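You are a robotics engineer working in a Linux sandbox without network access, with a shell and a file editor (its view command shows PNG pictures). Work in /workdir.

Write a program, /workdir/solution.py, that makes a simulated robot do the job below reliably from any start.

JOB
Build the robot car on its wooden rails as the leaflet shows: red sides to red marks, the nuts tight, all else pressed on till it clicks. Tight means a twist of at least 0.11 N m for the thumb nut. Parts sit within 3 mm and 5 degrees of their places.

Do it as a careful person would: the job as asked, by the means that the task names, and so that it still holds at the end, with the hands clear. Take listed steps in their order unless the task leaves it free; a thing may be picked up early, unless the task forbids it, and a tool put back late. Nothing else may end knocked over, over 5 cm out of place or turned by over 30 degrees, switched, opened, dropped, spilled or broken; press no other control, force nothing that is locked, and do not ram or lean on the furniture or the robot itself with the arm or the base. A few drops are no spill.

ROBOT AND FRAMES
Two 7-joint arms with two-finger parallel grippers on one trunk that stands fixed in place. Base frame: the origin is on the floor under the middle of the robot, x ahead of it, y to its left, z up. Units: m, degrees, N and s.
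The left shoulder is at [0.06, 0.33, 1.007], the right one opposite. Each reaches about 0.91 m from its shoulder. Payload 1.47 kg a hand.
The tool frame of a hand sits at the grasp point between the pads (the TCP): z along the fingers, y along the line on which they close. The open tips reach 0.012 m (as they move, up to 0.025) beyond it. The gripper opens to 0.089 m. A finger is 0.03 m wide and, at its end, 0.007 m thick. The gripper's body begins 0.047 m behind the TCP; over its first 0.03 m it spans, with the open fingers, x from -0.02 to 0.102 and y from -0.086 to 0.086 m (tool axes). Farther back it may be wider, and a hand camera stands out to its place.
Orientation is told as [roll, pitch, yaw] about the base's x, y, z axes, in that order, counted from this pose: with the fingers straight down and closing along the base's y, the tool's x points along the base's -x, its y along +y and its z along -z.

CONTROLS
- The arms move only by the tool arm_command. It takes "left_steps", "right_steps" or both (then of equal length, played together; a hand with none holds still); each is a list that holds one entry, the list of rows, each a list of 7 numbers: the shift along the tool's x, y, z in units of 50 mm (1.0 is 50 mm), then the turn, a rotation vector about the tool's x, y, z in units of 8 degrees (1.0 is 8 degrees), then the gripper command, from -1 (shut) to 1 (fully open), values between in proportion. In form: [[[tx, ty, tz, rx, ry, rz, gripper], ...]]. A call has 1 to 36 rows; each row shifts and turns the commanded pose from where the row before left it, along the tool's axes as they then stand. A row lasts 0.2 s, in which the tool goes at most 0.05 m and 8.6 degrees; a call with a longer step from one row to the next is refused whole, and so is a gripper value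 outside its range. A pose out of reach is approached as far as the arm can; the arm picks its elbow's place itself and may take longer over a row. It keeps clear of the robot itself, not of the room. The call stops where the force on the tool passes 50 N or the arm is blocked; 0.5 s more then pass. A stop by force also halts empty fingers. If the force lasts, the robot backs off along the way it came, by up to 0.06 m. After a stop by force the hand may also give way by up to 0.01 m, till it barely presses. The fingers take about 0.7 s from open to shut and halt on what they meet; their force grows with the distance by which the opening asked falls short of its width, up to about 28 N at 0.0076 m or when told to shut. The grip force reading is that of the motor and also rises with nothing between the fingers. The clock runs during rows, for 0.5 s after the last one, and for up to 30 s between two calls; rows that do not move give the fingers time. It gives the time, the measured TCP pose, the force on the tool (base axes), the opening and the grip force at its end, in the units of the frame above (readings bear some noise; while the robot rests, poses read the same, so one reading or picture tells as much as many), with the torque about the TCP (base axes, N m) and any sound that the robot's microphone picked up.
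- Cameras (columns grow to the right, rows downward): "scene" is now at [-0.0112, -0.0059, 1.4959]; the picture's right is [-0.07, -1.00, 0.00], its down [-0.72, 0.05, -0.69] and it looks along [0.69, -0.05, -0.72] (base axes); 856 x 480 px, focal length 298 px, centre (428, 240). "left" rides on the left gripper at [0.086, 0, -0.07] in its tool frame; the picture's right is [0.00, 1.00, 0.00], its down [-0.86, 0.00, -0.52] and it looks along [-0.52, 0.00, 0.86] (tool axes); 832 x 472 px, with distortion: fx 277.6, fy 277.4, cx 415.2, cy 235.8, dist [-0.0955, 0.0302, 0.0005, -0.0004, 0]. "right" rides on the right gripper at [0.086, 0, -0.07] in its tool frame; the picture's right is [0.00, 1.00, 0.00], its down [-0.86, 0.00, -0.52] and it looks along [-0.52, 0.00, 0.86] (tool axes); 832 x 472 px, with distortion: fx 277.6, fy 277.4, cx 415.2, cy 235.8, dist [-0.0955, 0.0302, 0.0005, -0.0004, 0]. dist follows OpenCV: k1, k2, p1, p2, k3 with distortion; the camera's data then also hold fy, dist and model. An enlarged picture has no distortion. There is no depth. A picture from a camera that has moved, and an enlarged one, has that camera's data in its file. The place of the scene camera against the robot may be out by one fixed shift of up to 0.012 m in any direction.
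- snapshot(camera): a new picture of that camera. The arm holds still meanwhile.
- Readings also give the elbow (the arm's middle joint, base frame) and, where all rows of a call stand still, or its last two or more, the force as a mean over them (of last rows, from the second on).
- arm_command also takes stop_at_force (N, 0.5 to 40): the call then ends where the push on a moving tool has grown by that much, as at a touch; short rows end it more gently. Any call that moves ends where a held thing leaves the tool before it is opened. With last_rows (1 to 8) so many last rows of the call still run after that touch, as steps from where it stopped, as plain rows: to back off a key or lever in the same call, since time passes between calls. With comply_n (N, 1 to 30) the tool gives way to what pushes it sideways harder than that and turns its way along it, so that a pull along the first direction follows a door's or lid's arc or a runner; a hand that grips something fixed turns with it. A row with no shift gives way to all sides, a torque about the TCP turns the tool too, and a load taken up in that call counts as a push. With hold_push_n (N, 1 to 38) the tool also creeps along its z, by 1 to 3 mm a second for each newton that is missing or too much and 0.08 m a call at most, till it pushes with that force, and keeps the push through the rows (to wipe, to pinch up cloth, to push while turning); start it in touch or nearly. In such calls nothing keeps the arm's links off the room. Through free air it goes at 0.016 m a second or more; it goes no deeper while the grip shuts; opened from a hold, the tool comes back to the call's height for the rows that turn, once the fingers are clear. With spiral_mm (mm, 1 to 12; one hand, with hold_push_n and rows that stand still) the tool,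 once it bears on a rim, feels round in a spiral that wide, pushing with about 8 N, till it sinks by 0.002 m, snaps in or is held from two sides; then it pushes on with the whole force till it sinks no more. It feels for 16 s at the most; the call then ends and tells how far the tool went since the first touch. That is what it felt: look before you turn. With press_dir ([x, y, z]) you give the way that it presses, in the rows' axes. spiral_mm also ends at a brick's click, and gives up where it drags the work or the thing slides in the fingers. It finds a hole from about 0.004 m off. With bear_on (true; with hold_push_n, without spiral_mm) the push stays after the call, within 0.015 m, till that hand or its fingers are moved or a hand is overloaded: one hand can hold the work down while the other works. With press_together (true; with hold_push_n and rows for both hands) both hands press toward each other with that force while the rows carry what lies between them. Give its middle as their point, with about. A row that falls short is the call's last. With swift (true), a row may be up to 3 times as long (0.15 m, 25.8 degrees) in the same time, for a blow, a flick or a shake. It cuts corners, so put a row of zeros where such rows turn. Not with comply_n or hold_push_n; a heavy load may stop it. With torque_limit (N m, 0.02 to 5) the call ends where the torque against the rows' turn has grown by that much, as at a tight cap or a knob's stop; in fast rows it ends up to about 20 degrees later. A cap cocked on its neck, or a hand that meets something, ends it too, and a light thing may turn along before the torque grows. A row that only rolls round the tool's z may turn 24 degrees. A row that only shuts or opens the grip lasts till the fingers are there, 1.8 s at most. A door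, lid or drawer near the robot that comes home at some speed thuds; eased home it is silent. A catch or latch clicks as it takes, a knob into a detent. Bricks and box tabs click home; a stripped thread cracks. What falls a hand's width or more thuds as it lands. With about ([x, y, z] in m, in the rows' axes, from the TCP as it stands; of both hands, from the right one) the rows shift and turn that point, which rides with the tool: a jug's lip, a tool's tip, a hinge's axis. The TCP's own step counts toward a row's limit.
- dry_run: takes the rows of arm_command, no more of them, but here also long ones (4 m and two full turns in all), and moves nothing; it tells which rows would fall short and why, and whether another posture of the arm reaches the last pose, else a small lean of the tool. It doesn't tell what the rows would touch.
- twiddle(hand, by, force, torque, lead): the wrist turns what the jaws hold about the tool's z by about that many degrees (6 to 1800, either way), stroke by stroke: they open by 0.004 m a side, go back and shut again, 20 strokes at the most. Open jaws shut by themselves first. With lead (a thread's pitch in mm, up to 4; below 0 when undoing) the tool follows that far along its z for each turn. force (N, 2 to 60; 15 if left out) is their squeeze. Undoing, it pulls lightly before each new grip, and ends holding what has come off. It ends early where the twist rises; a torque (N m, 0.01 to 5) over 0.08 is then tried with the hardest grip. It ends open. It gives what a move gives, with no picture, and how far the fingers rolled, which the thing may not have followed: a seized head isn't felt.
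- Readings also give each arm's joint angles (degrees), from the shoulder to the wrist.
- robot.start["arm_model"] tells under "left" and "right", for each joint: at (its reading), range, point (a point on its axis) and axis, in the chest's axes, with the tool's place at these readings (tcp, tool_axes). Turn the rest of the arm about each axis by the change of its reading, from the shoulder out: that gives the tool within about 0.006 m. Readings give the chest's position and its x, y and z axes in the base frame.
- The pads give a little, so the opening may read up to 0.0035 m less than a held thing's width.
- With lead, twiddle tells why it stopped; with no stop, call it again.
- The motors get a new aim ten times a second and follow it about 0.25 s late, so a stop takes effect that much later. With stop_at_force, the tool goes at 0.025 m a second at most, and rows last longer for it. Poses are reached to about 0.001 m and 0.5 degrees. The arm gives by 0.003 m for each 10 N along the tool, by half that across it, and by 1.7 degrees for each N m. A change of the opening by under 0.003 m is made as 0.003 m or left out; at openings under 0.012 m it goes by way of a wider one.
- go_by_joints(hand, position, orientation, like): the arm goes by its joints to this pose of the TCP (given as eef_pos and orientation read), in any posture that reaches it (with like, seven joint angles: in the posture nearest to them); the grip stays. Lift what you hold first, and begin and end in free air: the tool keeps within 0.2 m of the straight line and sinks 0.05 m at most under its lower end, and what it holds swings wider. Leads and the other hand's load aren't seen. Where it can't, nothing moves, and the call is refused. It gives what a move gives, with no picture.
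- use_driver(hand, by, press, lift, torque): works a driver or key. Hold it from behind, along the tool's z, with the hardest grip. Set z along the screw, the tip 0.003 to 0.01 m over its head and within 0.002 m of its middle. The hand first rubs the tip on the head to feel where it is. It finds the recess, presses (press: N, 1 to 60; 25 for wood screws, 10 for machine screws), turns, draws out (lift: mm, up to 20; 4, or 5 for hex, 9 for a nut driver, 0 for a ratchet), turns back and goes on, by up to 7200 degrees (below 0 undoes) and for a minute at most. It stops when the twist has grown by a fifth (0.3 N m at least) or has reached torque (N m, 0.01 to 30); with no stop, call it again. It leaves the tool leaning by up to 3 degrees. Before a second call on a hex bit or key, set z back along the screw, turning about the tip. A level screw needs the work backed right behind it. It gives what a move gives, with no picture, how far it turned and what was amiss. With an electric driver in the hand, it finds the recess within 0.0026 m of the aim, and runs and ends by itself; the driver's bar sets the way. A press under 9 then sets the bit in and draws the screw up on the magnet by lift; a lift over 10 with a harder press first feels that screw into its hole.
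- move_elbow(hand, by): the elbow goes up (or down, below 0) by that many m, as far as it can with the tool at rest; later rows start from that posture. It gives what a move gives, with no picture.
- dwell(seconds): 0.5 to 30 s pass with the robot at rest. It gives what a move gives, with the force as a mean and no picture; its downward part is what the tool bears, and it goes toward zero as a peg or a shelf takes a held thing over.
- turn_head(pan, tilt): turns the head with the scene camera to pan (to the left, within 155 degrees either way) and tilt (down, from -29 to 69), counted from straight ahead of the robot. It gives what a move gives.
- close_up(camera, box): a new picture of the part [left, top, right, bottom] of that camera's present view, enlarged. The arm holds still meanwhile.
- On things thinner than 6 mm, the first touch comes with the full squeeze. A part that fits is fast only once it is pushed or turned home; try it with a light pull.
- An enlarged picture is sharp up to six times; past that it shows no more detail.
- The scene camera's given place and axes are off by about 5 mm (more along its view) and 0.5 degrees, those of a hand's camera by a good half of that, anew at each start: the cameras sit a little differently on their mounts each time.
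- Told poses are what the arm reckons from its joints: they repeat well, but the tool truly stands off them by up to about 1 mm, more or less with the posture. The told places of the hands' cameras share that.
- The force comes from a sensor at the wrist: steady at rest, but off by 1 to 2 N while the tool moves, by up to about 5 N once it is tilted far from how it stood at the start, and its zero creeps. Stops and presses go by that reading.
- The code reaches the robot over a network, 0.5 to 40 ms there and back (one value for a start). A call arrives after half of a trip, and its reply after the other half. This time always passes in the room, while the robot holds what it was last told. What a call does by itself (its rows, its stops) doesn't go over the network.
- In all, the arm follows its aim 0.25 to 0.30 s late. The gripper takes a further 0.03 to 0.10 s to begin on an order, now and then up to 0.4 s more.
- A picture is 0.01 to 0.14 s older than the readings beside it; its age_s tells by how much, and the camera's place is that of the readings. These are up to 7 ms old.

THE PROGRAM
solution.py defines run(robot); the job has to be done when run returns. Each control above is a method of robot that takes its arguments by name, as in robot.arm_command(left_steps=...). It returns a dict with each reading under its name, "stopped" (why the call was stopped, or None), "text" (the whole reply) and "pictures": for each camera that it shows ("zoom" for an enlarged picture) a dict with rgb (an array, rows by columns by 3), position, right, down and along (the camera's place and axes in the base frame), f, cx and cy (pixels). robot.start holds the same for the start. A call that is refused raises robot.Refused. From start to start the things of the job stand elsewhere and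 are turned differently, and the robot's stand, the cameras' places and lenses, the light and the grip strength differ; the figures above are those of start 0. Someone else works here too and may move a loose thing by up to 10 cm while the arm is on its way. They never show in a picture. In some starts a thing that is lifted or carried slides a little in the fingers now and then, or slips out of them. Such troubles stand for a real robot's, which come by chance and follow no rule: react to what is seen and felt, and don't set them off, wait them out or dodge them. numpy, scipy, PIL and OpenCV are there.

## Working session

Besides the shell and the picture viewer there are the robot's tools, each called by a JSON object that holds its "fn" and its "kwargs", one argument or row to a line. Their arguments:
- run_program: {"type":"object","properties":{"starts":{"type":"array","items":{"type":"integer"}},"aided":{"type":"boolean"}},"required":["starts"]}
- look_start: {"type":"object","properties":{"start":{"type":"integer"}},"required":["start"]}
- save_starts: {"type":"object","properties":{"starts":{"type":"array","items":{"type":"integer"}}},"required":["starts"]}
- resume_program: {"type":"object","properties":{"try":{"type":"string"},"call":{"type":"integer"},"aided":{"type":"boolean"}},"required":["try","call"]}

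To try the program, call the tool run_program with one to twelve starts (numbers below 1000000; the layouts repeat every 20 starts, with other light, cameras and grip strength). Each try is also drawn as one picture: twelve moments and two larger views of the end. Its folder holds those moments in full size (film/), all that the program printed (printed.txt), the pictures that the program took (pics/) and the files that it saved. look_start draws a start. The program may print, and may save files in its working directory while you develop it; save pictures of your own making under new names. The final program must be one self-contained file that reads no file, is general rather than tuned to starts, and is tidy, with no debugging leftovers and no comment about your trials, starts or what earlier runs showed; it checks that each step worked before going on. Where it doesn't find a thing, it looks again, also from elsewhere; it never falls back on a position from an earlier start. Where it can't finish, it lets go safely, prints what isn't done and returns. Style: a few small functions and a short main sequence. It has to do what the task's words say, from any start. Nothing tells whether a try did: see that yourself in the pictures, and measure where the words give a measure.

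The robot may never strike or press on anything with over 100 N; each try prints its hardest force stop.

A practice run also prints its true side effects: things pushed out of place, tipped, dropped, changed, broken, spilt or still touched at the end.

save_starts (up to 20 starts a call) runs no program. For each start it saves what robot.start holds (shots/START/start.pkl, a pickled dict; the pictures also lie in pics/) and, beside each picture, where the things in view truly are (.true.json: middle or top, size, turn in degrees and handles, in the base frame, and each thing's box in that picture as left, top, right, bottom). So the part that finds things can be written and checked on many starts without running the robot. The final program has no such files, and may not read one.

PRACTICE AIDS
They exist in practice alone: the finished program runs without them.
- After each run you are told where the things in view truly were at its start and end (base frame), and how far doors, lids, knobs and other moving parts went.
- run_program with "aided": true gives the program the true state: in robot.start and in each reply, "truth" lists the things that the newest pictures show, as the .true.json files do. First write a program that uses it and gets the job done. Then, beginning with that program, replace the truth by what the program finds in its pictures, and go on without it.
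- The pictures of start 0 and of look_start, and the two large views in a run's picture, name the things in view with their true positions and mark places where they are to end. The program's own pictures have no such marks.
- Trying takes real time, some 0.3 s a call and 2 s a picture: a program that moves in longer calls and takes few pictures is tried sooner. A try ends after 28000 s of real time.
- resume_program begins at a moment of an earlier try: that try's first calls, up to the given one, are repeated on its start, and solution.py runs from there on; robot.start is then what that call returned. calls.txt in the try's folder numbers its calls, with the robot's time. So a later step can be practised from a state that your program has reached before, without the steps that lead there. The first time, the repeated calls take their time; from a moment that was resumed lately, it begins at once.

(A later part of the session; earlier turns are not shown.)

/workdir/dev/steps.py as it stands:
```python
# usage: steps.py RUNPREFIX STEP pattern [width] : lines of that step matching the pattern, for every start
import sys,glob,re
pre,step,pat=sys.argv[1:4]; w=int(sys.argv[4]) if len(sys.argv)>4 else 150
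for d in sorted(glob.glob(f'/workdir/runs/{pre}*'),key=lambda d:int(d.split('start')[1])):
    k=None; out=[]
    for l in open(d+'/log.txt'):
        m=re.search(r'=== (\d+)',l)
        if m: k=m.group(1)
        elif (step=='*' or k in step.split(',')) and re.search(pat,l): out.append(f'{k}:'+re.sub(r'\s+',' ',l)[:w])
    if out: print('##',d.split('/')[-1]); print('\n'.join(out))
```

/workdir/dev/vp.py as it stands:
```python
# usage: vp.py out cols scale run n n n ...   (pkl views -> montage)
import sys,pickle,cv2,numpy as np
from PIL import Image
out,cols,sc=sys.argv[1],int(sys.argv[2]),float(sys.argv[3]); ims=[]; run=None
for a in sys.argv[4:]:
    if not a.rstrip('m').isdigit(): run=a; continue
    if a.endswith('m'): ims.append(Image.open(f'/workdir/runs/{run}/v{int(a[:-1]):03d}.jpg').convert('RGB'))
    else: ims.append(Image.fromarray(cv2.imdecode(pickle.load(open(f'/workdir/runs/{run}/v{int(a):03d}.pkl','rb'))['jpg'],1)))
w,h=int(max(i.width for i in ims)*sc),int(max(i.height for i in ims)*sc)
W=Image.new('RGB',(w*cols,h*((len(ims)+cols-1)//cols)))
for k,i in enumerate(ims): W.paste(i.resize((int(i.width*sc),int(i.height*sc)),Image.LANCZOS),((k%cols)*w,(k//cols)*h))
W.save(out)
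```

```bash
cd /workdir; python3 dev/vp.py /tmp/m.png 3 0.72 030_start20 231 030_start23 146 030_start30 351 030_start21 231 030_start34 284 030_start22 $(grep -h "find antenna" runs/030_start22/log.txt | tail -1 | awk '{print $4+1}'); python3 dev/steps.py 030_start22,030_start29 17 'inspect|plan' 150;  python3 dev/steps.py 030_start29 15,17 'inspect|plan|down' 150 | head -24
```

```text
## 030_start29
15:[699] inspect 122 [0.81, 0.8, 0.74] [ 748.62 -368. 757.19] up +z tilt 0 x@-88 0.81 
15:[699] plan right 0.01 w 18.5 at (745,-368,783 lean 32 yaw 2 roll 0) to seat (670,-99,855 lean 32 yaw 0 roll -0) 
15:[752] inspect 129 [0.67, 0.66, 0.7] [ 748.96 -365.1 757.28] up +z tilt 2 x@-102 0.7 
15:[752] plan right 0.02 w 18.5 at (745,-367,783 lean 34 yaw 18 roll -1) to seat (670,-99,857 lean 32 yaw 0 roll 0) 
17:[843] inspect 143 [0.71, 0.11, 0.58] [ 819.78 -343.07 795.52] up +z tilt 0 x@0 0.71 
17:[843] plan right 0.03 w 8.0 at (815,-343,812 lean 28 yaw 0 roll 0) to seat (781,-55,884 lean 28 yaw 0 roll 0) 
17:[872] down [ 0.38 -0.28 -0.48] [-1.7 -0.2 3.4] 
17:[919] inspect 153 [0.18, 0.22, 0.22] [707.65 -42.59 771.74] up -y tilt 37 z@177 0.22 
17:[933] inspect 155 [0.17, 0.28, 0.27] [735.15 -69.98 758.51] up +y tilt 0 z@-1 0.28 
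17:[942] inspect 157 [0.19, 0.22, 0.2] [735.41 -84.76 758.51] up +y tilt 0 z@-4 0.22 
17:[952] inspect 159 [0.13, 0.21, 0.19] [713.17 -51.57 758.51] up +x tilt 0 z@-179 0.21 
17:[961] inspect 161 [0.18, 0.21, 0.21] [735.11 -86.89 758.51] up +y tilt 0 z@-3 0.21 
17:[996] inspect 165 [0.14, 0.13, 0.12] [758.19 5.72 796.91] up +z tilt 0 x@-89 0.14 
17:[1008] inspect 167 [0.2, 0.29, 0.3] [637.56 -56.92 807.77] up +x tilt 35 z@88 0.31 
17:[1019] inspect 169 [0.64, 0.11, 0.57] [ 819.56 -343.14 796.91] up +z tilt 0 x@1 0.64 
17:[1019] plan right 0.04 w 8.0 at (815,-343,813 lean 28 yaw 1 roll 0) to seat (781,-54,885 lean 28 yaw 0 roll 0) 
17:[1046] down [0.74 0.22 6.22] [0.4 0.1 0.1] 
17:[1092] inspect 179 [0.16, 0.28, 0.27] [734.79 -71.53 758.77] up -x tilt 0 z@-1 0.28 
17:[1101] inspect 181 [0.17, 0.28, 0.25] [735.37 -72.04 758.77] up -x tilt 0 z@-2 0.28 
17:[1111] inspect 183 [0.17, 0.28, 0.26] [733.85 -72.28 758.77] up +x tilt 0 z@-1 0.28 
17:[1121] inspect 185 [0.13, 0.13, 0.13] [783.2 -10.36 758.77] up -y tilt 0 z@-178 0.13 
17:[1131] inspect 187 [0.15, 0.18, 0.17] [715.44 -44.96 758.77] up +x tilt 0 z@2 0.18 
17:[1164] inspect 191 [0.16, 0.1, 0.25] [778.57 -59.43 795.09] up +z tilt 14 x@-43 0.25 
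```

View /tmp/m.png

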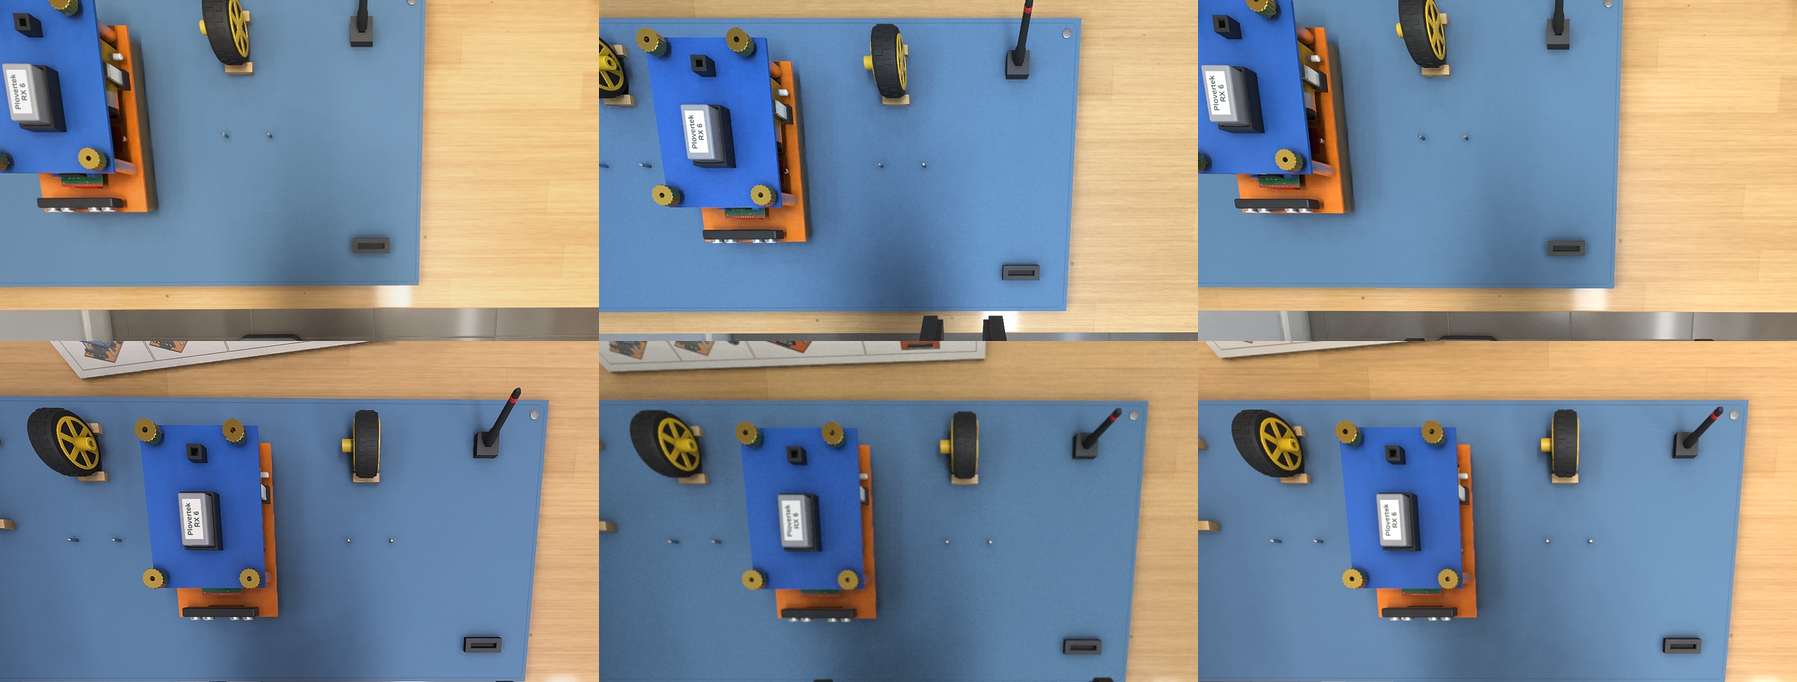

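```bash
cd /workdir; ls; wc -l src/*.py; cat build.py
```

```text
build.py
dev
pics
runs
shots
solution.py
src
start0
   80 src/dev.py
   25 src/find.py
  174 src/geom.py
  147 src/hand.py
  132 src/hunt.py
  435 src/job.py
  115 src/kit.py
  168 src/plan.py
  169 src/see.py
 1445 total
import sys,re
final='final' in sys.argv
names=['geom','see','find','hunt','kit','hand','plan','job']
extra=[a for a in sys.argv[1:] if a!='final']
src=''.join(open(f'src/{n}.py').read() for n in names)
if final: src=''.join(l for l in src.splitlines(True) if not l.rstrip().endswith('# dev'))
else: src+='\n\n'+open('src/dev.py').read()+''.join('\n\n'+open(e).read() for e in extra)
open('solution.py','w').write(src)
compile(src,'solution.py','exec')
```

```bash
cd /workdir; cat src/geom.py src/see.py src/find.py
```

```text
import collections
import contextlib
import functools
import itertools

import cv2
import numpy as np
from scipy.spatial import ConvexHull, cKDTree
from scipy.spatial.transform import Rotation

# ---------------------------------------------------------------- poses (mm, degrees)

UP = np.array([0, 0, 1.0])
SIDES = (1, -1)


def shift(x=0.0, y=0.0, z=0.0):
    pose = np.eye(4)
    pose[:3, 3] = x, y, z
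    return pose


def turn(x=0.0, y=0.0, z=0.0):
    """The pose turned by this rotation vector."""
    pose = np.eye(4)
    pose[:3, :3] = Rotation.from_rotvec([x, y, z], degrees=True).as_matrix()
    return pose


def inv(pose):
    return np.linalg.inv(pose)


def place(pose, points):
    return np.asarray(points, float) @ pose[:3, :3].T + pose[:3, 3]


def twist(pose):
    """A pose as six numbers: its shift and its rotation vector."""
    return np.r_[pose[:3, 3], Rotation.from_matrix(pose[:3, :3]).as_rotvec(degrees=True)]


def untwist(six):
    return shift(*six[:3]) @ turn(*six[3:])


def heading(pose):
    return np.degrees(np.arctan2(pose[1, 0], pose[0, 0]))


def leaning(lean, yaw=0.0):
    """Fingers down and leaning ahead, with the hand's camera on the side away from the robot."""
    return turn(z=yaw) @ turn(y=-lean) @ turn(x=180)


def sideways(side):
    """Fingers down and leaning ahead, one behind the other, with the camera to the left (1) or right (-1)."""
    return turn(y=-25) @ leaning(0, 90 * side)


def lifted(pose, height):
    return shift(z=height) @ pose


def at_height(pose, height):
    return lifted(pose, height - pose[2, 3])


def level(pose):
    return shift(*pose[:3, 3]) @ turn(z=heading(pose))


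def spins(axis, count=24):
    """Poses turned in even steps about an axis (0, 1, 2)."""
    return np.array([turn(*np.eye(3)[axis] * 360 * k / count) for k in range(count)])


def angle(a, b):
    """By how much poses are turned against each other."""
    return np.degrees(np.arccos(np.clip(((a * b)[..., :3, :3].sum(axis=(-2, -1)) - 1) / 2, -1, 1)))


def unit(vectors):
    return vectors / (np.linalg.norm(vectors, axis=-1, keepdims=True) + 1e-12)


# ---------------------------------------------------------------- shapes


class Solid:
    """A convex piece of a thing: the hull of some points, grown by a fillet."""

    def __init__(self, points, colour, fillet=0.0):
        self.points, self.colour, self.fillet = np.array(points, float), colour, fillet
        self.planes = np.unique(ConvexHull(self.points).equations.round(5), axis=0)
        self.planes[:, 3] -= fillet
        self.middle = self.points.mean(axis=0)
        self.radius = np.linalg.norm(self.points - self.middle, axis=1).max() + 2 * fillet

    def moved(self, pose):
        return Solid(place(pose, self.points), self.colour, self.fillet)

    def holds(self, point):
        return (self.planes @ [*point, 1]).max() < 1.5

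    def depth(self, eye, rays):
        """How far each ray from the eye goes till it meets the solid."""
        way, depth = self.middle - eye, np.full(len(rays), np.inf)
        near = (rays @ way) ** 2 > way @ way - self.radius ** 2
        slope = np.float32(rays[near] @ self.planes[:, :3].T + 1e-12)
        far = np.float32(-self.planes[:, :3] @ eye - self.planes[:, 3]) / slope
        enter = (far * (slope < 0)).max(axis=1)
        leave = np.where(slope > 0, far, np.inf).min(axis=1)
        depth[near] = np.where(enter < leave, enter, np.inf)
        return depth

    def outline(self, eye, step):
        """Points along the outline as seen from the eye, and their outward normals."""
        look = unit(self.middle - eye)
        across = unit(np.cross(look, [0.83, 0.41, 0.37]))
        rays = self.points - eye
        flat = rays @ np.c_[across, np.cross(look, across)] / (rays @ look)[:, None]
        ring = cv2.convexHull(np.float32(flat * 1000), returnPoints=False)[:, 0]
        start, side = self.points[ring], self.points[np.roll(ring, -1)] - self.points[ring]
        normal = np.cross(side, unit(start - eye))
        length = np.linalg.norm(normal, axis=1)
        ends = np.cumsum(length)
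        at = np.arange(step / 2, ends[-1], step)
        k = np.searchsorted(ends, at)
        part = 1 - (ends[k] - at) / length[k]
        return start[k] + side[k] * part[:, None] + unit(normal[k]) * self.fillet, unit(normal[k])


def box(colour, x, y, z, fillet=0.0):
    """A box over these spans; one number stands for a span about the middle."""
    spans = [(-s / 2, s / 2) if np.isscalar(s) else sorted(s) for s in (x, y, z)]
    corners = itertools.product(*[(low + fillet, high - fillet) for low, high in spans])
    return Solid(list(corners), colour, fillet)


def rod(colour, axis, centre, *rings):
    """A turned piece along an axis (0, 1, 2) through centre; each ring is (place, diameter)."""
    angle = np.linspace(0, 2 * np.pi, 24 if rings[0][1] < 25 else 48, endpoint=False)
    circle = np.c_[np.cos(angle), np.sin(angle)] / 2
    return Solid(np.vstack([np.insert(centre + circle * width, axis, at, axis=1)
                            for at, width in rings]), colour)


def disc(colour, centre, height, width):
    return rod(colour, 2, centre, (height, width), (height + 0.05, width))


def tip_reach(gap):
    """How far the finger tips stand beyond the TCP; the linkage swings them on an arc."""
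    return np.sqrt(55 ** 2 - (gap / 2 - 9) ** 2) - 29.94


def fingers(gap):
    """Pads, finger plates and knuckles in the tool frame."""
    tip = tip_reach(gap)

    def slab(inner, outer, half, end, bevel):
        profile = (half, tip - 39), (half, end - bevel), (half - bevel, end)
        return [Solid([(e * x, s * (gap / 2 + y), z) for e in SIDES for y in (inner, outer)
                       for x, z in profile], 'finger') for s in SIDES]

    return (slab(0, 2, 14.7, tip - 1.35, 1.85) + slab(2, 7, 15.8, tip, 2.35)
            + slab(7, 14, 7.8, tip - 11.55, 0.01))


def linkage(gap):
    """Roughly what the links behind the fingers hide."""
    tip = tip_reach(gap)
    return [box('finger', 36, (s * (gap / 2 - 1), s * (gap / 2 + 40)), (tip - 80, tip - 33)) for s in SIDES]


# ---------------------------------------------------------------- seeing
# A thing in the scene is a pair: its solids and its pose.


class View:
    """An undistorted picture with its camera's pose."""

    def __init__(self, picture, correction=np.eye(4)):
        self.rgb, self.f = picture['rgb'], picture['f']
        self.centre = np.array([picture['cx'], picture['cy']]) - 0.5
        self.size = np.array(self.rgb.shape[1::-1])
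        self.told = shift(*1000 * np.asarray(picture['position']))
        axes = np.c_[picture['right'], picture['down'], picture['along']]
        self.told[:3, :3] = Rotation.from_matrix(axes).as_matrix()
        self.pose = self.told @ correction
        self.smooth = cv2.GaussianBlur(np.float32(self.rgb), (0, 0), 1.1)
        self.edge_maps = None

    def masks(self):
        return colour_masks(self)

    def layers(self):
        return np.float32([self.masks[c] if c != 'steel' else 0.7 + 0.3 * self.masks['grey'] for c in COLOURS])

    def pixels(self, points):
        seen = place(inv(self.pose), points)
        return seen[..., :2] / np.maximum(seen[..., 2:], 1) * self.f + self.centre

    def rays(self, pixels):
        """The rays through these pixels, each as two points."""
        ends = place(self.pose, np.c_[(pixels - self.centre) / self.f, np.ones(len(pixels))])
        return np.stack(np.broadcast_arrays(self.pose[:3, 3], ends), axis=1)

    def shows(self, points, margin=3):
        at = self.pixels(points)
        return ((at > margin) & (at < self.size - 1 - margin)).all(axis=-1)

    def cover(self, things):
        """The pixels that these things take up."""
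        mask = np.zeros(self.size[::-1], np.uint8)
        for solids, pose in things:
            for solid in solids:
                hull = cv2.convexHull(np.int32(self.pixels(place(pose, solid.points))))
                cv2.fillConvexPoly(mask, hull, 1)
        return mask

    def at(self, image, pixels, *layer):
        u, v = np.moveaxis(np.clip(pixels.round(), 0, self.size - 1).astype(int), -1, 0)
        return image[(*layer, v, u)]

    def edge_distance(self, pixels, angles):
        """Pixels to the nearest edge whose normal lies at about that angle."""
        if self.edge_maps is None:
            slopes = np.array([cv2.Sobel(self.smooth, cv2.CV_32F, *d) for d in ((1, 0), (0, 1))])
            strongest = (slopes ** 2).sum(axis=0).argmax(axis=-1)
            dx, dy = np.take_along_axis(slopes, strongest[None, ..., None], -1)[..., 0]
            edges = cv2.Canny(np.int16(dx), np.int16(dy), 20, 36, L2gradient=True) > 0
            self.edge_maps = np.array([
                cv2.distanceTransform(np.uint8(~edges | (abs(np.cos(np.arctan2(dy, dx) - a)) < 0.91)),
                                      cv2.DIST_L2, 3) for a in np.arange(8) * np.pi / 8])
        return self.at(self.edge_maps, pixels, np.round(angles / np.pi * 8).astype(int) % 8)


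def first_hit(things, eye, rays, skip=None):
    """The depth and the colour of what each ray meets first."""
    depth, colour = np.full(len(rays), np.inf), np.full(len(rays), 'mat', object)
    for solids, pose in things:
        own_eye, own_rays = place(inv(pose), eye), rays @ pose[:3, :3]
        for solid in solids:
            if solid is not skip:
                met = solid.depth(own_eye, own_rays)
                colour[met < depth] = solid.colour
                depth = np.minimum(met, depth)
    return depth, colour


def outlines(eye, step, solids, pose, others=()):
    """Points where the thing's outlines should show to the eye, their normals, and which are not of steel."""
    lines = [solid.outline(place(inv(pose), eye), step) for solid in solids]
    owner = np.concatenate([np.full(len(line[0]), k) for k, line in enumerate(lines)])
    points = place(pose, np.vstack([line[0] for line in lines]))
    normals = np.vstack([line[1] for line in lines]) @ pose[:3, :3].T
    colour = np.array([solid.colour for solid in solids], object)[owner]
    free = np.linalg.norm(points - eye, axis=1) - 0.6 - np.array([s.fillet for s in solids])[owner] / 2
    keep = np.ones(len(points), bool)
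    for aside in (-0.5, 0.5):
        rays = unit(points + aside * normals - eye)
        depth, behind = first_hit(others, eye, rays)
        for k, solid in enumerate(solids):
            met = np.where(owner == k, np.inf, first_hit([([solid], pose)], eye, rays)[0])
            behind[met < depth] = solid.colour
            depth = np.minimum(met, depth)
        keep &= depth > free
    keep &= behind != colour
    return points[keep], normals[keep], colour[keep] != 'steel'


def visible_edges(view, solids, pose, others):
    eye = view.pose[:3, 3]
    points, normals, keep = outlines(eye, max(0.8, 6 * np.linalg.norm(eye - pose[:3, 3]) / view.f), solids, pose, others)
    keep = (keep | (abs(pose[2, 2]) < 0.8)) & view.shows(points, 8)  # upright steel mirrors the ground
    return points[keep], normals[keep]


def edge_offsets(view, points, normals, reach):
    """How far along its normal the picture has an edge near each point (nan: none)."""
    sight = points - view.pose[:3, 3]
    pixel = np.linalg.norm(sight, axis=1).mean() / view.f
    count = int(2 * reach / pixel) + 3
    steps = np.arange(-count, count + 1) * pixel
    across = points[:, None] + normals[:, None] * steps[:, None]
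    along = 2 * pixel * unit(np.cross(normals, sight))[:, None]
    colours = sum(cv2.remap(view.smooth, np.float32(view.pixels(across + k * along)), None,
                            cv2.INTER_LINEAR, borderMode=cv2.BORDER_REPLICATE) for k in (-1, 0, 1)) / 3
    slope = np.linalg.norm(colours[:, 2:] - colours[:, :-2], axis=2) / 2
    before, middle, after = slope[:, :-2], slope[:, 1:-1], slope[:, 2:]
    peaks = np.where((middle > before) & (middle >= after) & (middle > 3), middle, 0)
    pick = np.arange(len(points)), (np.sqrt(peaks) * np.exp(-(steps[2:-2] / reach) ** 2 / 2)).argmax(axis=1)
    fine = (before - after)[pick] / (2 * (before + after - 2 * middle)[pick] - 1e-6)
    return np.where(peaks[pick] > 0, steps[2:-2][pick[1]] + pixel * fine, np.nan)


def search(view, points, normals, axes, slack):
    """The twist about these axes, of about the size of slack, that lays the points on edges best."""
    pick = np.linspace(0, len(points) - 1, min(len(points), 200)).astype(int)
    points, normals = points[pick], normals[pick]
    flat = view.pixels(points + normals) - view.pixels(points)
    angles, scale = np.arctan2(flat[:, 1], flat[:, 0]), np.linalg.norm(flat, axis=1)
    own, dice = place(inv(axes), points), np.random.default_rng(0)
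    tries = dice.uniform(-2, 2, (2500, 6)) * slack * dice.uniform(0.1, 1, (2500, 1)) ** 0.5
    for spread in (0.3, 0.15, 0.07, 0):
        turns = Rotation.from_rotvec(tries[:, 3:], degrees=True).as_matrix()
        moved = place(axes, own @ turns.transpose(0, 2, 1) + tries[:, None, :3])
        miss = np.minimum(view.edge_distance(view.pixels(moved), angles) / scale, 1.5).mean(axis=1)
        best = tries[np.argsort(miss + 0.005 * ((tries / slack) ** 2).sum(axis=1))[:20]]
        tries = np.vstack([best, np.repeat(best, 40, axis=0) + dice.normal(0, spread, (800, 6)) * slack])
    return best[0]


def fit(view, solids, pose, slack, others=(), axes=None, least=12):
    """Fit a thing's outlines to the picture. Gives its pose and the share of outline that was found.

    slack tells how far off the given pose may be (mm, degrees) along and about the axes.
    """
    axes = pose if axes is None else axes
    slack, start, found = np.array(slack, float), inv(axes) @ pose, 0.0
    points, normals = visible_edges(view, solids, pose, others)
    if len(points) < least:
        return pose, found
    six = search(view, points, normals, axes, slack)
    coarse = max(1, np.linalg.norm(points - view.pose[:3, 3], axis=1).mean() / view.f / 0.35)
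    for reach in coarse * np.array([0.9, 0.6, 0.4, 0.3, 0.3]):
        pose = axes @ untwist(six) @ start
        points, normals = visible_edges(view, solids, pose, others)
        if len(points) < least:
            return pose, 0.0
        offsets = edge_offsets(view, points, normals, reach)
        found, seen = np.mean(abs(offsets) < 0.35 * coarse), np.isfinite(offsets)
        arms, ways = place(inv(axes), points[seen]) - six[:3], normals[seen] @ axes[:3, :3]
        slopes = np.c_[ways, np.radians(np.cross(arms, ways))]
        weighted = slopes.T / (1 + (offsets[seen] / reach / 0.4) ** 2) / 0.25 ** 2
        six = six + np.linalg.solve(weighted @ slopes + np.diag(slack ** -2),
                                    weighted @ offsets[seen] - six / slack ** 2)
    DEV.fitted(view, points, offsets); DEV.count = len(points)  # dev
    return axes @ untwist(six) @ start, found


COLOURS = ['red', 'orange', 'yellow', 'green', 'blue', 'white', 'grey', 'black', 'hole', 'brass', 'collar', 'spokes', 'steel']


def colour_masks(view):
    """For each colour of the kit, the pixels that may show it. The mat sets the white balance."""
    red, green, blue = np.moveaxis(view.smooth, -1, 0)
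    mat = view.smooth[(blue > 1.3 * red) & (blue < 2.3 * red) & (blue > 1.1 * green)]
    gain = np.array([86, 116, 146]) / np.median(mat, axis=0) if len(mat) > 5000 else 1
    hue, pure, light = cv2.split(cv2.cvtColor(np.float32(view.smooth * gain / 255), cv2.COLOR_RGB2HSV))

    def tint(middle, spread, least, most=1.0):
        return (abs((hue - middle + 180) % 360 - 180) < spread) & (pure > least) & (pure <= most)

    masks = {'red': tint(355, 22, 0.25), 'orange': tint(27, 12, 0.52), 'yellow': tint(60, 16, 0.3),
             'green': tint(135, 38, 0.22), 'blue': tint(222, 12, 0.53),
             'white': (pure < 0.22) & (light > 0.33), 'grey': (pure < 0.22) & (light > 0.18),
             'black': (pure < 0.3) & (light < 0.47) | (light < 0.2),
             'hole': light < cv2.morphologyEx(light, cv2.MORPH_CLOSE, np.ones((25, 25))) - 0.12,
             'mat': tint(208, 14, 0.27, 0.62), 'wood': tint(38, 9, 0.25, 0.56)}
    masks['brass'] = masks['collar'] = masks['white'] | tint(60, 30, 0.2)
    masks['spokes'] = masks['yellow'] | masks['black']
    return {colour: np.uint8(mask) if colour in ('white', 'grey', 'brass', 'black')
            else cv2.dilate(np.uint8(mask), np.ones((3, 3))) for colour, mask in masks.items()}
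```

```bash
cd /workdir; cat src/hunt.py src/kit.py
```

```text
Find = collections.namedtuple('Find', 'score pose shape views')
ANY_HEIGHT = -2, 85
DICE = np.random.default_rng(0)
WAYS = unit(np.array([(np.sqrt(1 - z * z) * np.cos(2.39996 * k), np.sqrt(1 - z * z) * np.sin(2.39996 * k), z)
                      for k, z in enumerate(np.linspace(-1, 1, 300))]))


class Shape:
    """Some solids, and how they look from all round."""

    def __init__(self, solids):
        self.solids = solids
        points = np.vstack([solid.points + solid.fillet * way for solid in solids for way in (*np.eye(3), *-np.eye(3))])
        self.size, self.centre = np.ptp(points, axis=0), (points.min(axis=0) + points.max(axis=0)) / 2
        self.hull = points[ConvexHull(points).vertices]

    @functools.cache
    def look(self, way):
        """From one of the WAYS: eight groups of points of one colour each, points on the outlines,
        and a weight that favours the look which accounts for more edges."""
        eye, radius = self.centre + 220 * WAYS[way], np.linalg.norm(self.size) / 2
        across = unit(np.cross(WAYS[way], [0.83, 0.41, 0.37]))
        grid = np.mgrid[-1:1:48j, -1:1:48j].reshape(2, -1).T * radius
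        rays = unit(self.centre + grid @ [across, np.cross(WAYS[way], across)] - eye)
        depth, colour = first_hit([(self.solids, np.eye(4))], eye, rays)
        names, areas = np.unique(colour[colour != 'mat'], return_counts=True)
        shares = np.cumsum(areas ** 0.5) / np.sum(areas ** 0.5)
        names = names[np.searchsorted(shares, np.arange(0.5, 8) / 8)]
        picks = np.array([DICE.choice(np.flatnonzero(colour == name), 10) for name in names]).ravel()
        points, normals, dull = outlines(eye, radius / 20, self.solids, np.eye(4))
        some = np.flatnonzero(dull | (abs(WAYS[way, 2]) < 0.7))
        weight, some = (len(some) / 150) ** 0.25, some[np.linspace(0, len(some) - 1, 60).astype(int)]
        return (np.vstack([eye + rays[picks] * depth[picks, None], points[some], (points + normals)[some]]),
                np.repeat([COLOURS.index(name) for name in names], 10), weight)

    def likeness(self, view, poses, blur):
        """How well the picture shows the shape at each of these poses, from 0 to 1."""
        eyes = ((view.pose[:3, 3] - poses[:, :3, 3])[:, None] @ poses[:, :3, :3])[:, 0]
        ways, which = np.unique(((eyes - self.centre) @ WAYS.T).argmax(axis=1), return_inverse=True)
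        points, colours, weights = (np.array(part)[which] for part in zip(*map(self.look, ways)))
        seen = inv(view.pose) @ poses
        seen = np.float32(points) @ np.float32(seen[:, :3, :3].transpose(0, 2, 1)) + np.float32(seen[:, None, :3, 3])
        patches, edges, beside = np.split(seen[..., :2] / seen[..., 2:] * view.f + np.float32(view.centre), [80, 140], axis=1)
        shares = view.at(view.layers, patches, colours).reshape(-1, 8, 10).mean(axis=2)
        normals = beside - edges
        misses = view.edge_distance(edges, np.arctan2(normals[..., 1], normals[..., 0]))
        misses = np.minimum(misses / (1.3 + blur * np.linalg.norm(normals, axis=2)), 1)
        DEV.parts = np.exp(np.log(shares + 0.2).mean(axis=1)) - 0.2, 1 - misses.mean(axis=1), weights  # dev
        return weights * (np.exp(np.log(shares + 0.2).mean(axis=1)) - 0.2) * (1 - misses.mean(axis=1))

    def lowest(self, poses):
        return (poses[..., 2, :3] @ self.hull.T).min(axis=-1) + poses[..., 2, 3]

    def jiggled(self, poses, spread):
        """The poses, shifted and turned about the shape's centre by chance."""
        sixes = DICE.normal(size=(len(poses), 6)) * spread
        moved, centres = poses.copy(), poses[:, :3] @ [*self.centre, 1]
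        moved[:, :3, :3] = Rotation.from_rotvec(sixes[:, 3:], degrees=True).as_matrix() @ poses[:, :3, :3]
        moved[:, :3, 3] = centres + sixes[:, :3] - moved[:, :3, :3] @ self.centre
        return moved

    def hunt(self, views, rays, turns, floors, spread):
        """Let a swarm of poses climb to the best likeness; gives that likeness and that pose.

        The swarm starts with these turns on the rays, which are pairs of points. Its lowest points
        stay between the two floors.
        """
        def rate(poses, step):
            lowest = self.lowest(poses)
            poses[:, 2, 3] += np.clip(lowest, *floors) - lowest
            return np.mean([self.likeness(view, poses, 0.5 + 4 * step) for view in views], axis=0)

        poses, (eyes, ends) = turns @ shift(*-self.centre), DICE.choice(rays, len(turns)).swapaxes(0, 1)
        heights = DICE.uniform(*floors, len(poses)) - self.lowest(poses)
        poses[:, :3, 3] += eyes + (ends - eyes) * ((heights - eyes[:, 2]) / (ends - eyes)[:, 2])[:, None]
        for step in np.geomspace(1, 0.06, 8):
            scores = rate(poses, step)
            for _ in range(5):
                tries = self.jiggled(poses, step * np.array(spread) * DICE.uniform(0.2, 1, (len(poses), 1)))
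                rated = rate(tries, step)
                poses[rated > scores], scores = tries[rated > scores], np.maximum(rated, scores)
            order = np.argsort(-scores)
            poses = poses[np.r_[order[:len(poses) // 3], order[:len(poses) // 6 + 1], np.repeat(order[:3], 10)]]
        return scores.max(), poses[0]


def chance_turns(count, lies=None):
    """Turns by chance: any, or else those that only swing one of these lies about the vertical."""
    turns = np.tile(np.eye(4), (count, 1, 1))
    if lies is None:
        turns[:, :3, :3] = Rotation.from_quat(DICE.normal(size=(count, 4))).as_matrix()
        return turns
    turns[:, :3, :3] = Rotation.from_rotvec(DICE.uniform(-np.pi, np.pi, (count, 1)) * UP).as_matrix()
    return turns @ DICE.choice(lies, count)


def patches(view, colour, least, known):
    """For each patch of this colour that has so many pixels and is not a known thing's, the rays through it."""
    same = [([solid for solid in solids if solid.colour == colour], pose) for solids, pose in known]
    mask = view.masks[colour] & ~cv2.dilate(view.cover(view.hand + same), np.ones((5, 5)))
    count, labels, stats, _ = cv2.connectedComponentsWithStats(cv2.morphologyEx(mask, cv2.MORPH_OPEN, np.ones((4, 4))))
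    return [view.rays(np.argwhere(labels == k)[:, ::-1]) for k in range(1, count) if stats[k, 4] > least]


def guess(views, kind, rays, mat, heights, effort=1):
    """Such a part on these rays: as it was laid out or else, where heights are given, lying on the
    mat or anyhow between those heights over it. The usual gets an allowance."""
    size = 2 + kind.size.max() / 12
    flat, free = [size, size, 0, 0, 0, 20], [size, size, size, 20, 20, 20]
    ways = [(0.08, kind.laid_out, chance_turns(200 * effort, [np.eye(4)]), [kind.rest] * 2, flat),
            (0.06, kind, chance_turns(300 * effort, kind.lies), [0, 0], flat),
            (0, kind, chance_turns(800 * effort), heights, free)]
    found = []
    for allowance, shape, turns, floors, spread in ways[:1] if heights is None else ways:
        score, pose = shape.hunt(views, rays, turns, mat + np.array(floors), spread)
        found.append(Find(score + allowance, pose, shape, views))
    DEV.guess = [round(float(f[0]), 2) for f in found]  # dev
    return max(found, key=lambda find: find.score)


def identify(views, kind, find, mat):
    """A thorough guess in new pictures at a part found before; a second one starts where the first ends."""
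    heights = ANY_HEIGHT
    for effort in 2, 4:
        eye, middle = find.views[0].pose[:3, 3], place(find.pose, kind.centre)
        rays = np.array([(eye, middle + miss) for miss in DICE.normal(0, 3, (200, 3))])
        again = guess(views, kind, rays, mat, heights, effort)
        find = again if find.views is not views or again.score > find.score else find
        heights = np.fmax(place(find.pose, kind.centre)[2] - mat - [0.6 * kind.size.max(), 0.2 * kind.size.min()], -2)
    return find


# ---------------------------------------------------------------- the kit
# Every thing is drawn as it sits on the car: x from the headlights to the motors, z up.

STUDS = [(81, 38), (81, -38), (-47, 45), (-47, -45)]
RAILS = 33  # from the mat to the chassis' top

CHASSIS = [box('orange', 182, 110, (-0.2, 0)),
           box('black', (-29.8, -4.2), 62.7, (0, 11)), box('red', (-29.5, -4.4), (-37.6, -31.4), (0, 0.2)),
           box('black', (-41.4, -37.4), 22.2, (0, 8.5)), box('red', (-66.6, -62.6), 22.2, (0, 8.5)),
           box('black', (-91, -77.5), 36, (0, 9))]
for _s in SIDES:
    CHASSIS += [box('black', (68.5, 71.5), (26 * _s, 44 * _s), (0, 8), 0.8),
                box('black', (55.1, 67.1), (22.1 * _s, 25.1 * _s), (0, 8), 0.8),
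                box('black', (1.6, 4.6), (28 * _s, 42 * _s), (0, 8), 0.8),
                box('black', (30.6, 47.6), (17.1 * _s, 25.1 * _s), (0, 9)),
                box('black', (30.6, 47.6), (44.9 * _s, 52.9 * _s), (0, 9))]
for _stud in STUDS:
    CHASSIS += [rod('steel', 2, _stud, (0, 4), (39, 4)), rod('white', 2, _stud, (39, 4), (49, 4), (50, 2))]


LIES = np.array([turn(), turn(x=180), turn(x=90), turn(x=-90), turn(y=90), turn(y=-90)])


class Kind(Shape):
    """A sort of part: its shape, how it rests on the mat, and how it is held and set in."""

    def __init__(self, name, solids, width, tips, depth, stand=(), rest=0, alike=spins(2, 1), back=UP,
                 clicks=True, peek=(0, 0), lead=2.4):
        super().__init__(solids)
        self.name = name
        self.width = width  # between the pads
        self.grasps = np.array(tips) @ shift(z=-tip_reach(width))  # the tool's usual poses in the part's frame
        self.depth = depth  # from its first touch with the car to its seat
        self.started = depth - lead  # so near its seat it has surely gone in
        self.laid_out = Shape([*solids, *stand]) if stand else self  # with what it stands in at first
        self.rest = rest  # how high over the mat it then lies
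        self.alike = alike  # the turns after which it is the same again
        self.back = np.array(back)  # the side from which it goes on
        self.clicks = clicks
        self.peek = peek  # how far aside it has to be held for the camera to see its place
        self.colour = next(solid.colour for solid in solids if solid.colour != 'steel')
        self.weight = np.average([s.middle for s in solids], 0, [ConvexHull(s.points).volume for s in solids])
        self.lies = np.array([lie for lie in LIES if self.steady(lie)])

    def steady(self, lie):
        """Whether it stays as it is put on the mat."""
        points = place(lie, self.hull - self.weight)
        low = points[:, 2].min()
        foot = points[points[:, 2] < low + 2.2, :2]
        return np.r_[foot.max(axis=0), -foot.min(axis=0)].min() > -0.18 * low


def tips_at(x, z, lean=25):
    """The middle of the finger tips. The hand leans, for it does not reach the car pointing down;
    to reach farther, it leans more about the tips' lower corner."""
    return [shift(x, 0, z) @ leaning(lean) @ shift(-15) @ turn(y=more) @ shift(15) for more in (0, 8, 16)]


def motor(name, side):
    axis = (0, 11.2)
    return Kind(name, [box('yellow', 37, 19, (0, 22.4), 2),
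                       rod('yellow', 0, axis, (-18.5, 19), (-25.4, 19)),
                       rod('steel', 0, axis, (-25.4, 19), (-39.3, 19)),
                       rod('black', 0, axis, (-39.3, 17.6), (-44.5, 17.6)),
                       rod('white', 1, (7.5, 11.2), (9.5 * side, 5.4), (19 * side, 5.4), (20 * side, 3.9))],
                19, tips_at(-3, 16.7), depth=9, clicks=False)


def wheel(name, side):
    tyre = (-13, 50.2), (-11.1, 57.8), (-6.8, 62.1), (6.8, 62.1), (11.1, 57.8), (13, 50.2)
    return Kind(name, [rod('black', 1, (0, 0), *tyre), rod('yellow', 1, (0, 0), (-13 * side, 12), (-25 * side, 12))]
                + [rod('spokes', 1, (0, 0), (13.05 * s, 48), (13.1 * s, 48)) for s in SIDES],
                62, [shift(y=5 * side) @ turn(y=-more) @ sideways(side) @ shift(z=7) for more in (0, 8, 16)],
                depth=11.5, lead=6, alike=spins(1), back=(0, side, 0))


LEFT_MOTOR, RIGHT_MOTOR = motor('left motor', 1), motor('right motor', -1)
LEFT_WHEEL, RIGHT_WHEEL = wheel('left wheel', 1), wheel('right wheel', -1)
STRAP = Kind('strap', [box('white', 12, 30.9, (21.6, 25), 0.9)]
             + [box('white', 12, (12.4 * s, 15.4 * s), (0, 21.6)) for s in SIDES],
             31, tips_at(8, 18.5), depth=8, alike=spins(2, 2))
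PACK = Kind('power pack', [box('green', 18.9, (-19.9, 27.9), (0, 28), 1.5),
                           box('red', 18.9, (-27.9, -20), (0, 28), 1.5), box('white', (-9.55, -9.5), (-15.8, 23.8), (9, 24.3))],
            56, tips_at(6, 19), depth=9)
DRIVER = Kind('motor driver', [box('green', 28, 42, (7.8, 9.3)), box('red', (-14, -11.45), 42, (9.3, 9.35)),
                               box('black', (-5.1, 8.9), 22, (9.3, 24.4))]
              + [box('steel', (12.3 * s, 12.9 * s), 18.5, (0, 7.8)) for s in SIDES]
              + [box('blue', 11, (14.1 * s, 20.5 * s), (9.3, 18.5), 0.5) for s in SIDES],
              42, tips_at(6, 8.8, 20), depth=5.2)
LIGHTS = Kind('headlight bar', [box('black', 9.9, 76, (7, 23), 1.9), box('black', 6, 30, (0, 7))]
              + [rod('white', 0, (y, 15), (-5, 9.6), (-8.3, 9.6)) for y in (-28, -14, 14, 28)],
              76, tips_at(7, 16), depth=7, stand=[box('black', 18.1, 44.1, (-2, 7))])
SPACER = Kind('spacer', [rod('steel', 2, (0, 0), (0, 12), (35.7, 12)),
                         rod('white', 2, (0, 0), (35.7, 11.8), (36, 11.2)), disc('hole', (0, 0), 36, 4.6),
                         disc('white', (0, 0), -0.05, 11.6), disc('hole', (0, 0), -0.1, 4.6)],
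              12, tips_at(8, 31, 30), depth=50, clicks=False,
              alike=np.vstack([spins(2), shift(z=36) @ turn(x=180) @ spins(2)]))
DECK = Kind('upper deck', [box('blue', 148, 108, (2.5, 3)), box('black', (-37.8, 13.8), 30.6, (3, 15)),
                           box('black', (41.5, 54.5), 13, (3, 14))]
            + [disc('hole', (x - 17, y), 3, 4.45) for x, y in STUDS],
            30.6, tips_at(4, 10.8), depth=14, rest=14.5, clicks=False, peek=(-70, 0))
NUT = Kind('thumb nut', [rod('steel', 2, (0, 0), (3.5, 18), (11.7, 18)), rod('steel', 2, (0, 0), (0, 8.8), (3.5, 8.8)),
                         disc('brass', (0, 0), 11.7, 18), disc('brass', (0, 0), 3.45, 18), disc('collar', (0, 0), -0.05, 8.8),
                         disc('hole', (0, 0), 11.75, 4.65), disc('hole', (0, 0), -0.1, 4.65)],
           18.5, tips_at(10, 10.2, 32), depth=11, alike=spins(2), clicks=False)
RECEIVER = Kind('receiver', [box('grey', 44.9, 24, (0, 21), 2.1), box('white', 34, 16, (21, 21.05))],
                24, tips_at(6, 18), depth=10, alike=spins(2, 2))
ANTENNA = Kind('antenna', [rod('black', 2, (0, 0), (0, 11), (15.5, 11), (19, 8.5)),
                           rod('black', 2, (0, 0), (19, 8.5), (64, 7)), rod('brass', 2, (0, 0), (-9, 4.8), (0, 4.8)),
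                           rod('red', 2, (0, 0), (63.8, 7.3), (68.2, 7.3)),
                           rod('black', 2, (0, 0), (68.2, 7), (71.5, 7), (74.8, 4.1))],
               8, tips_at(7, 27, 28), depth=9, stand=[box('black', 24, 24, (-11, 0))], alike=spins(2),
               peek=(0, -30))
```

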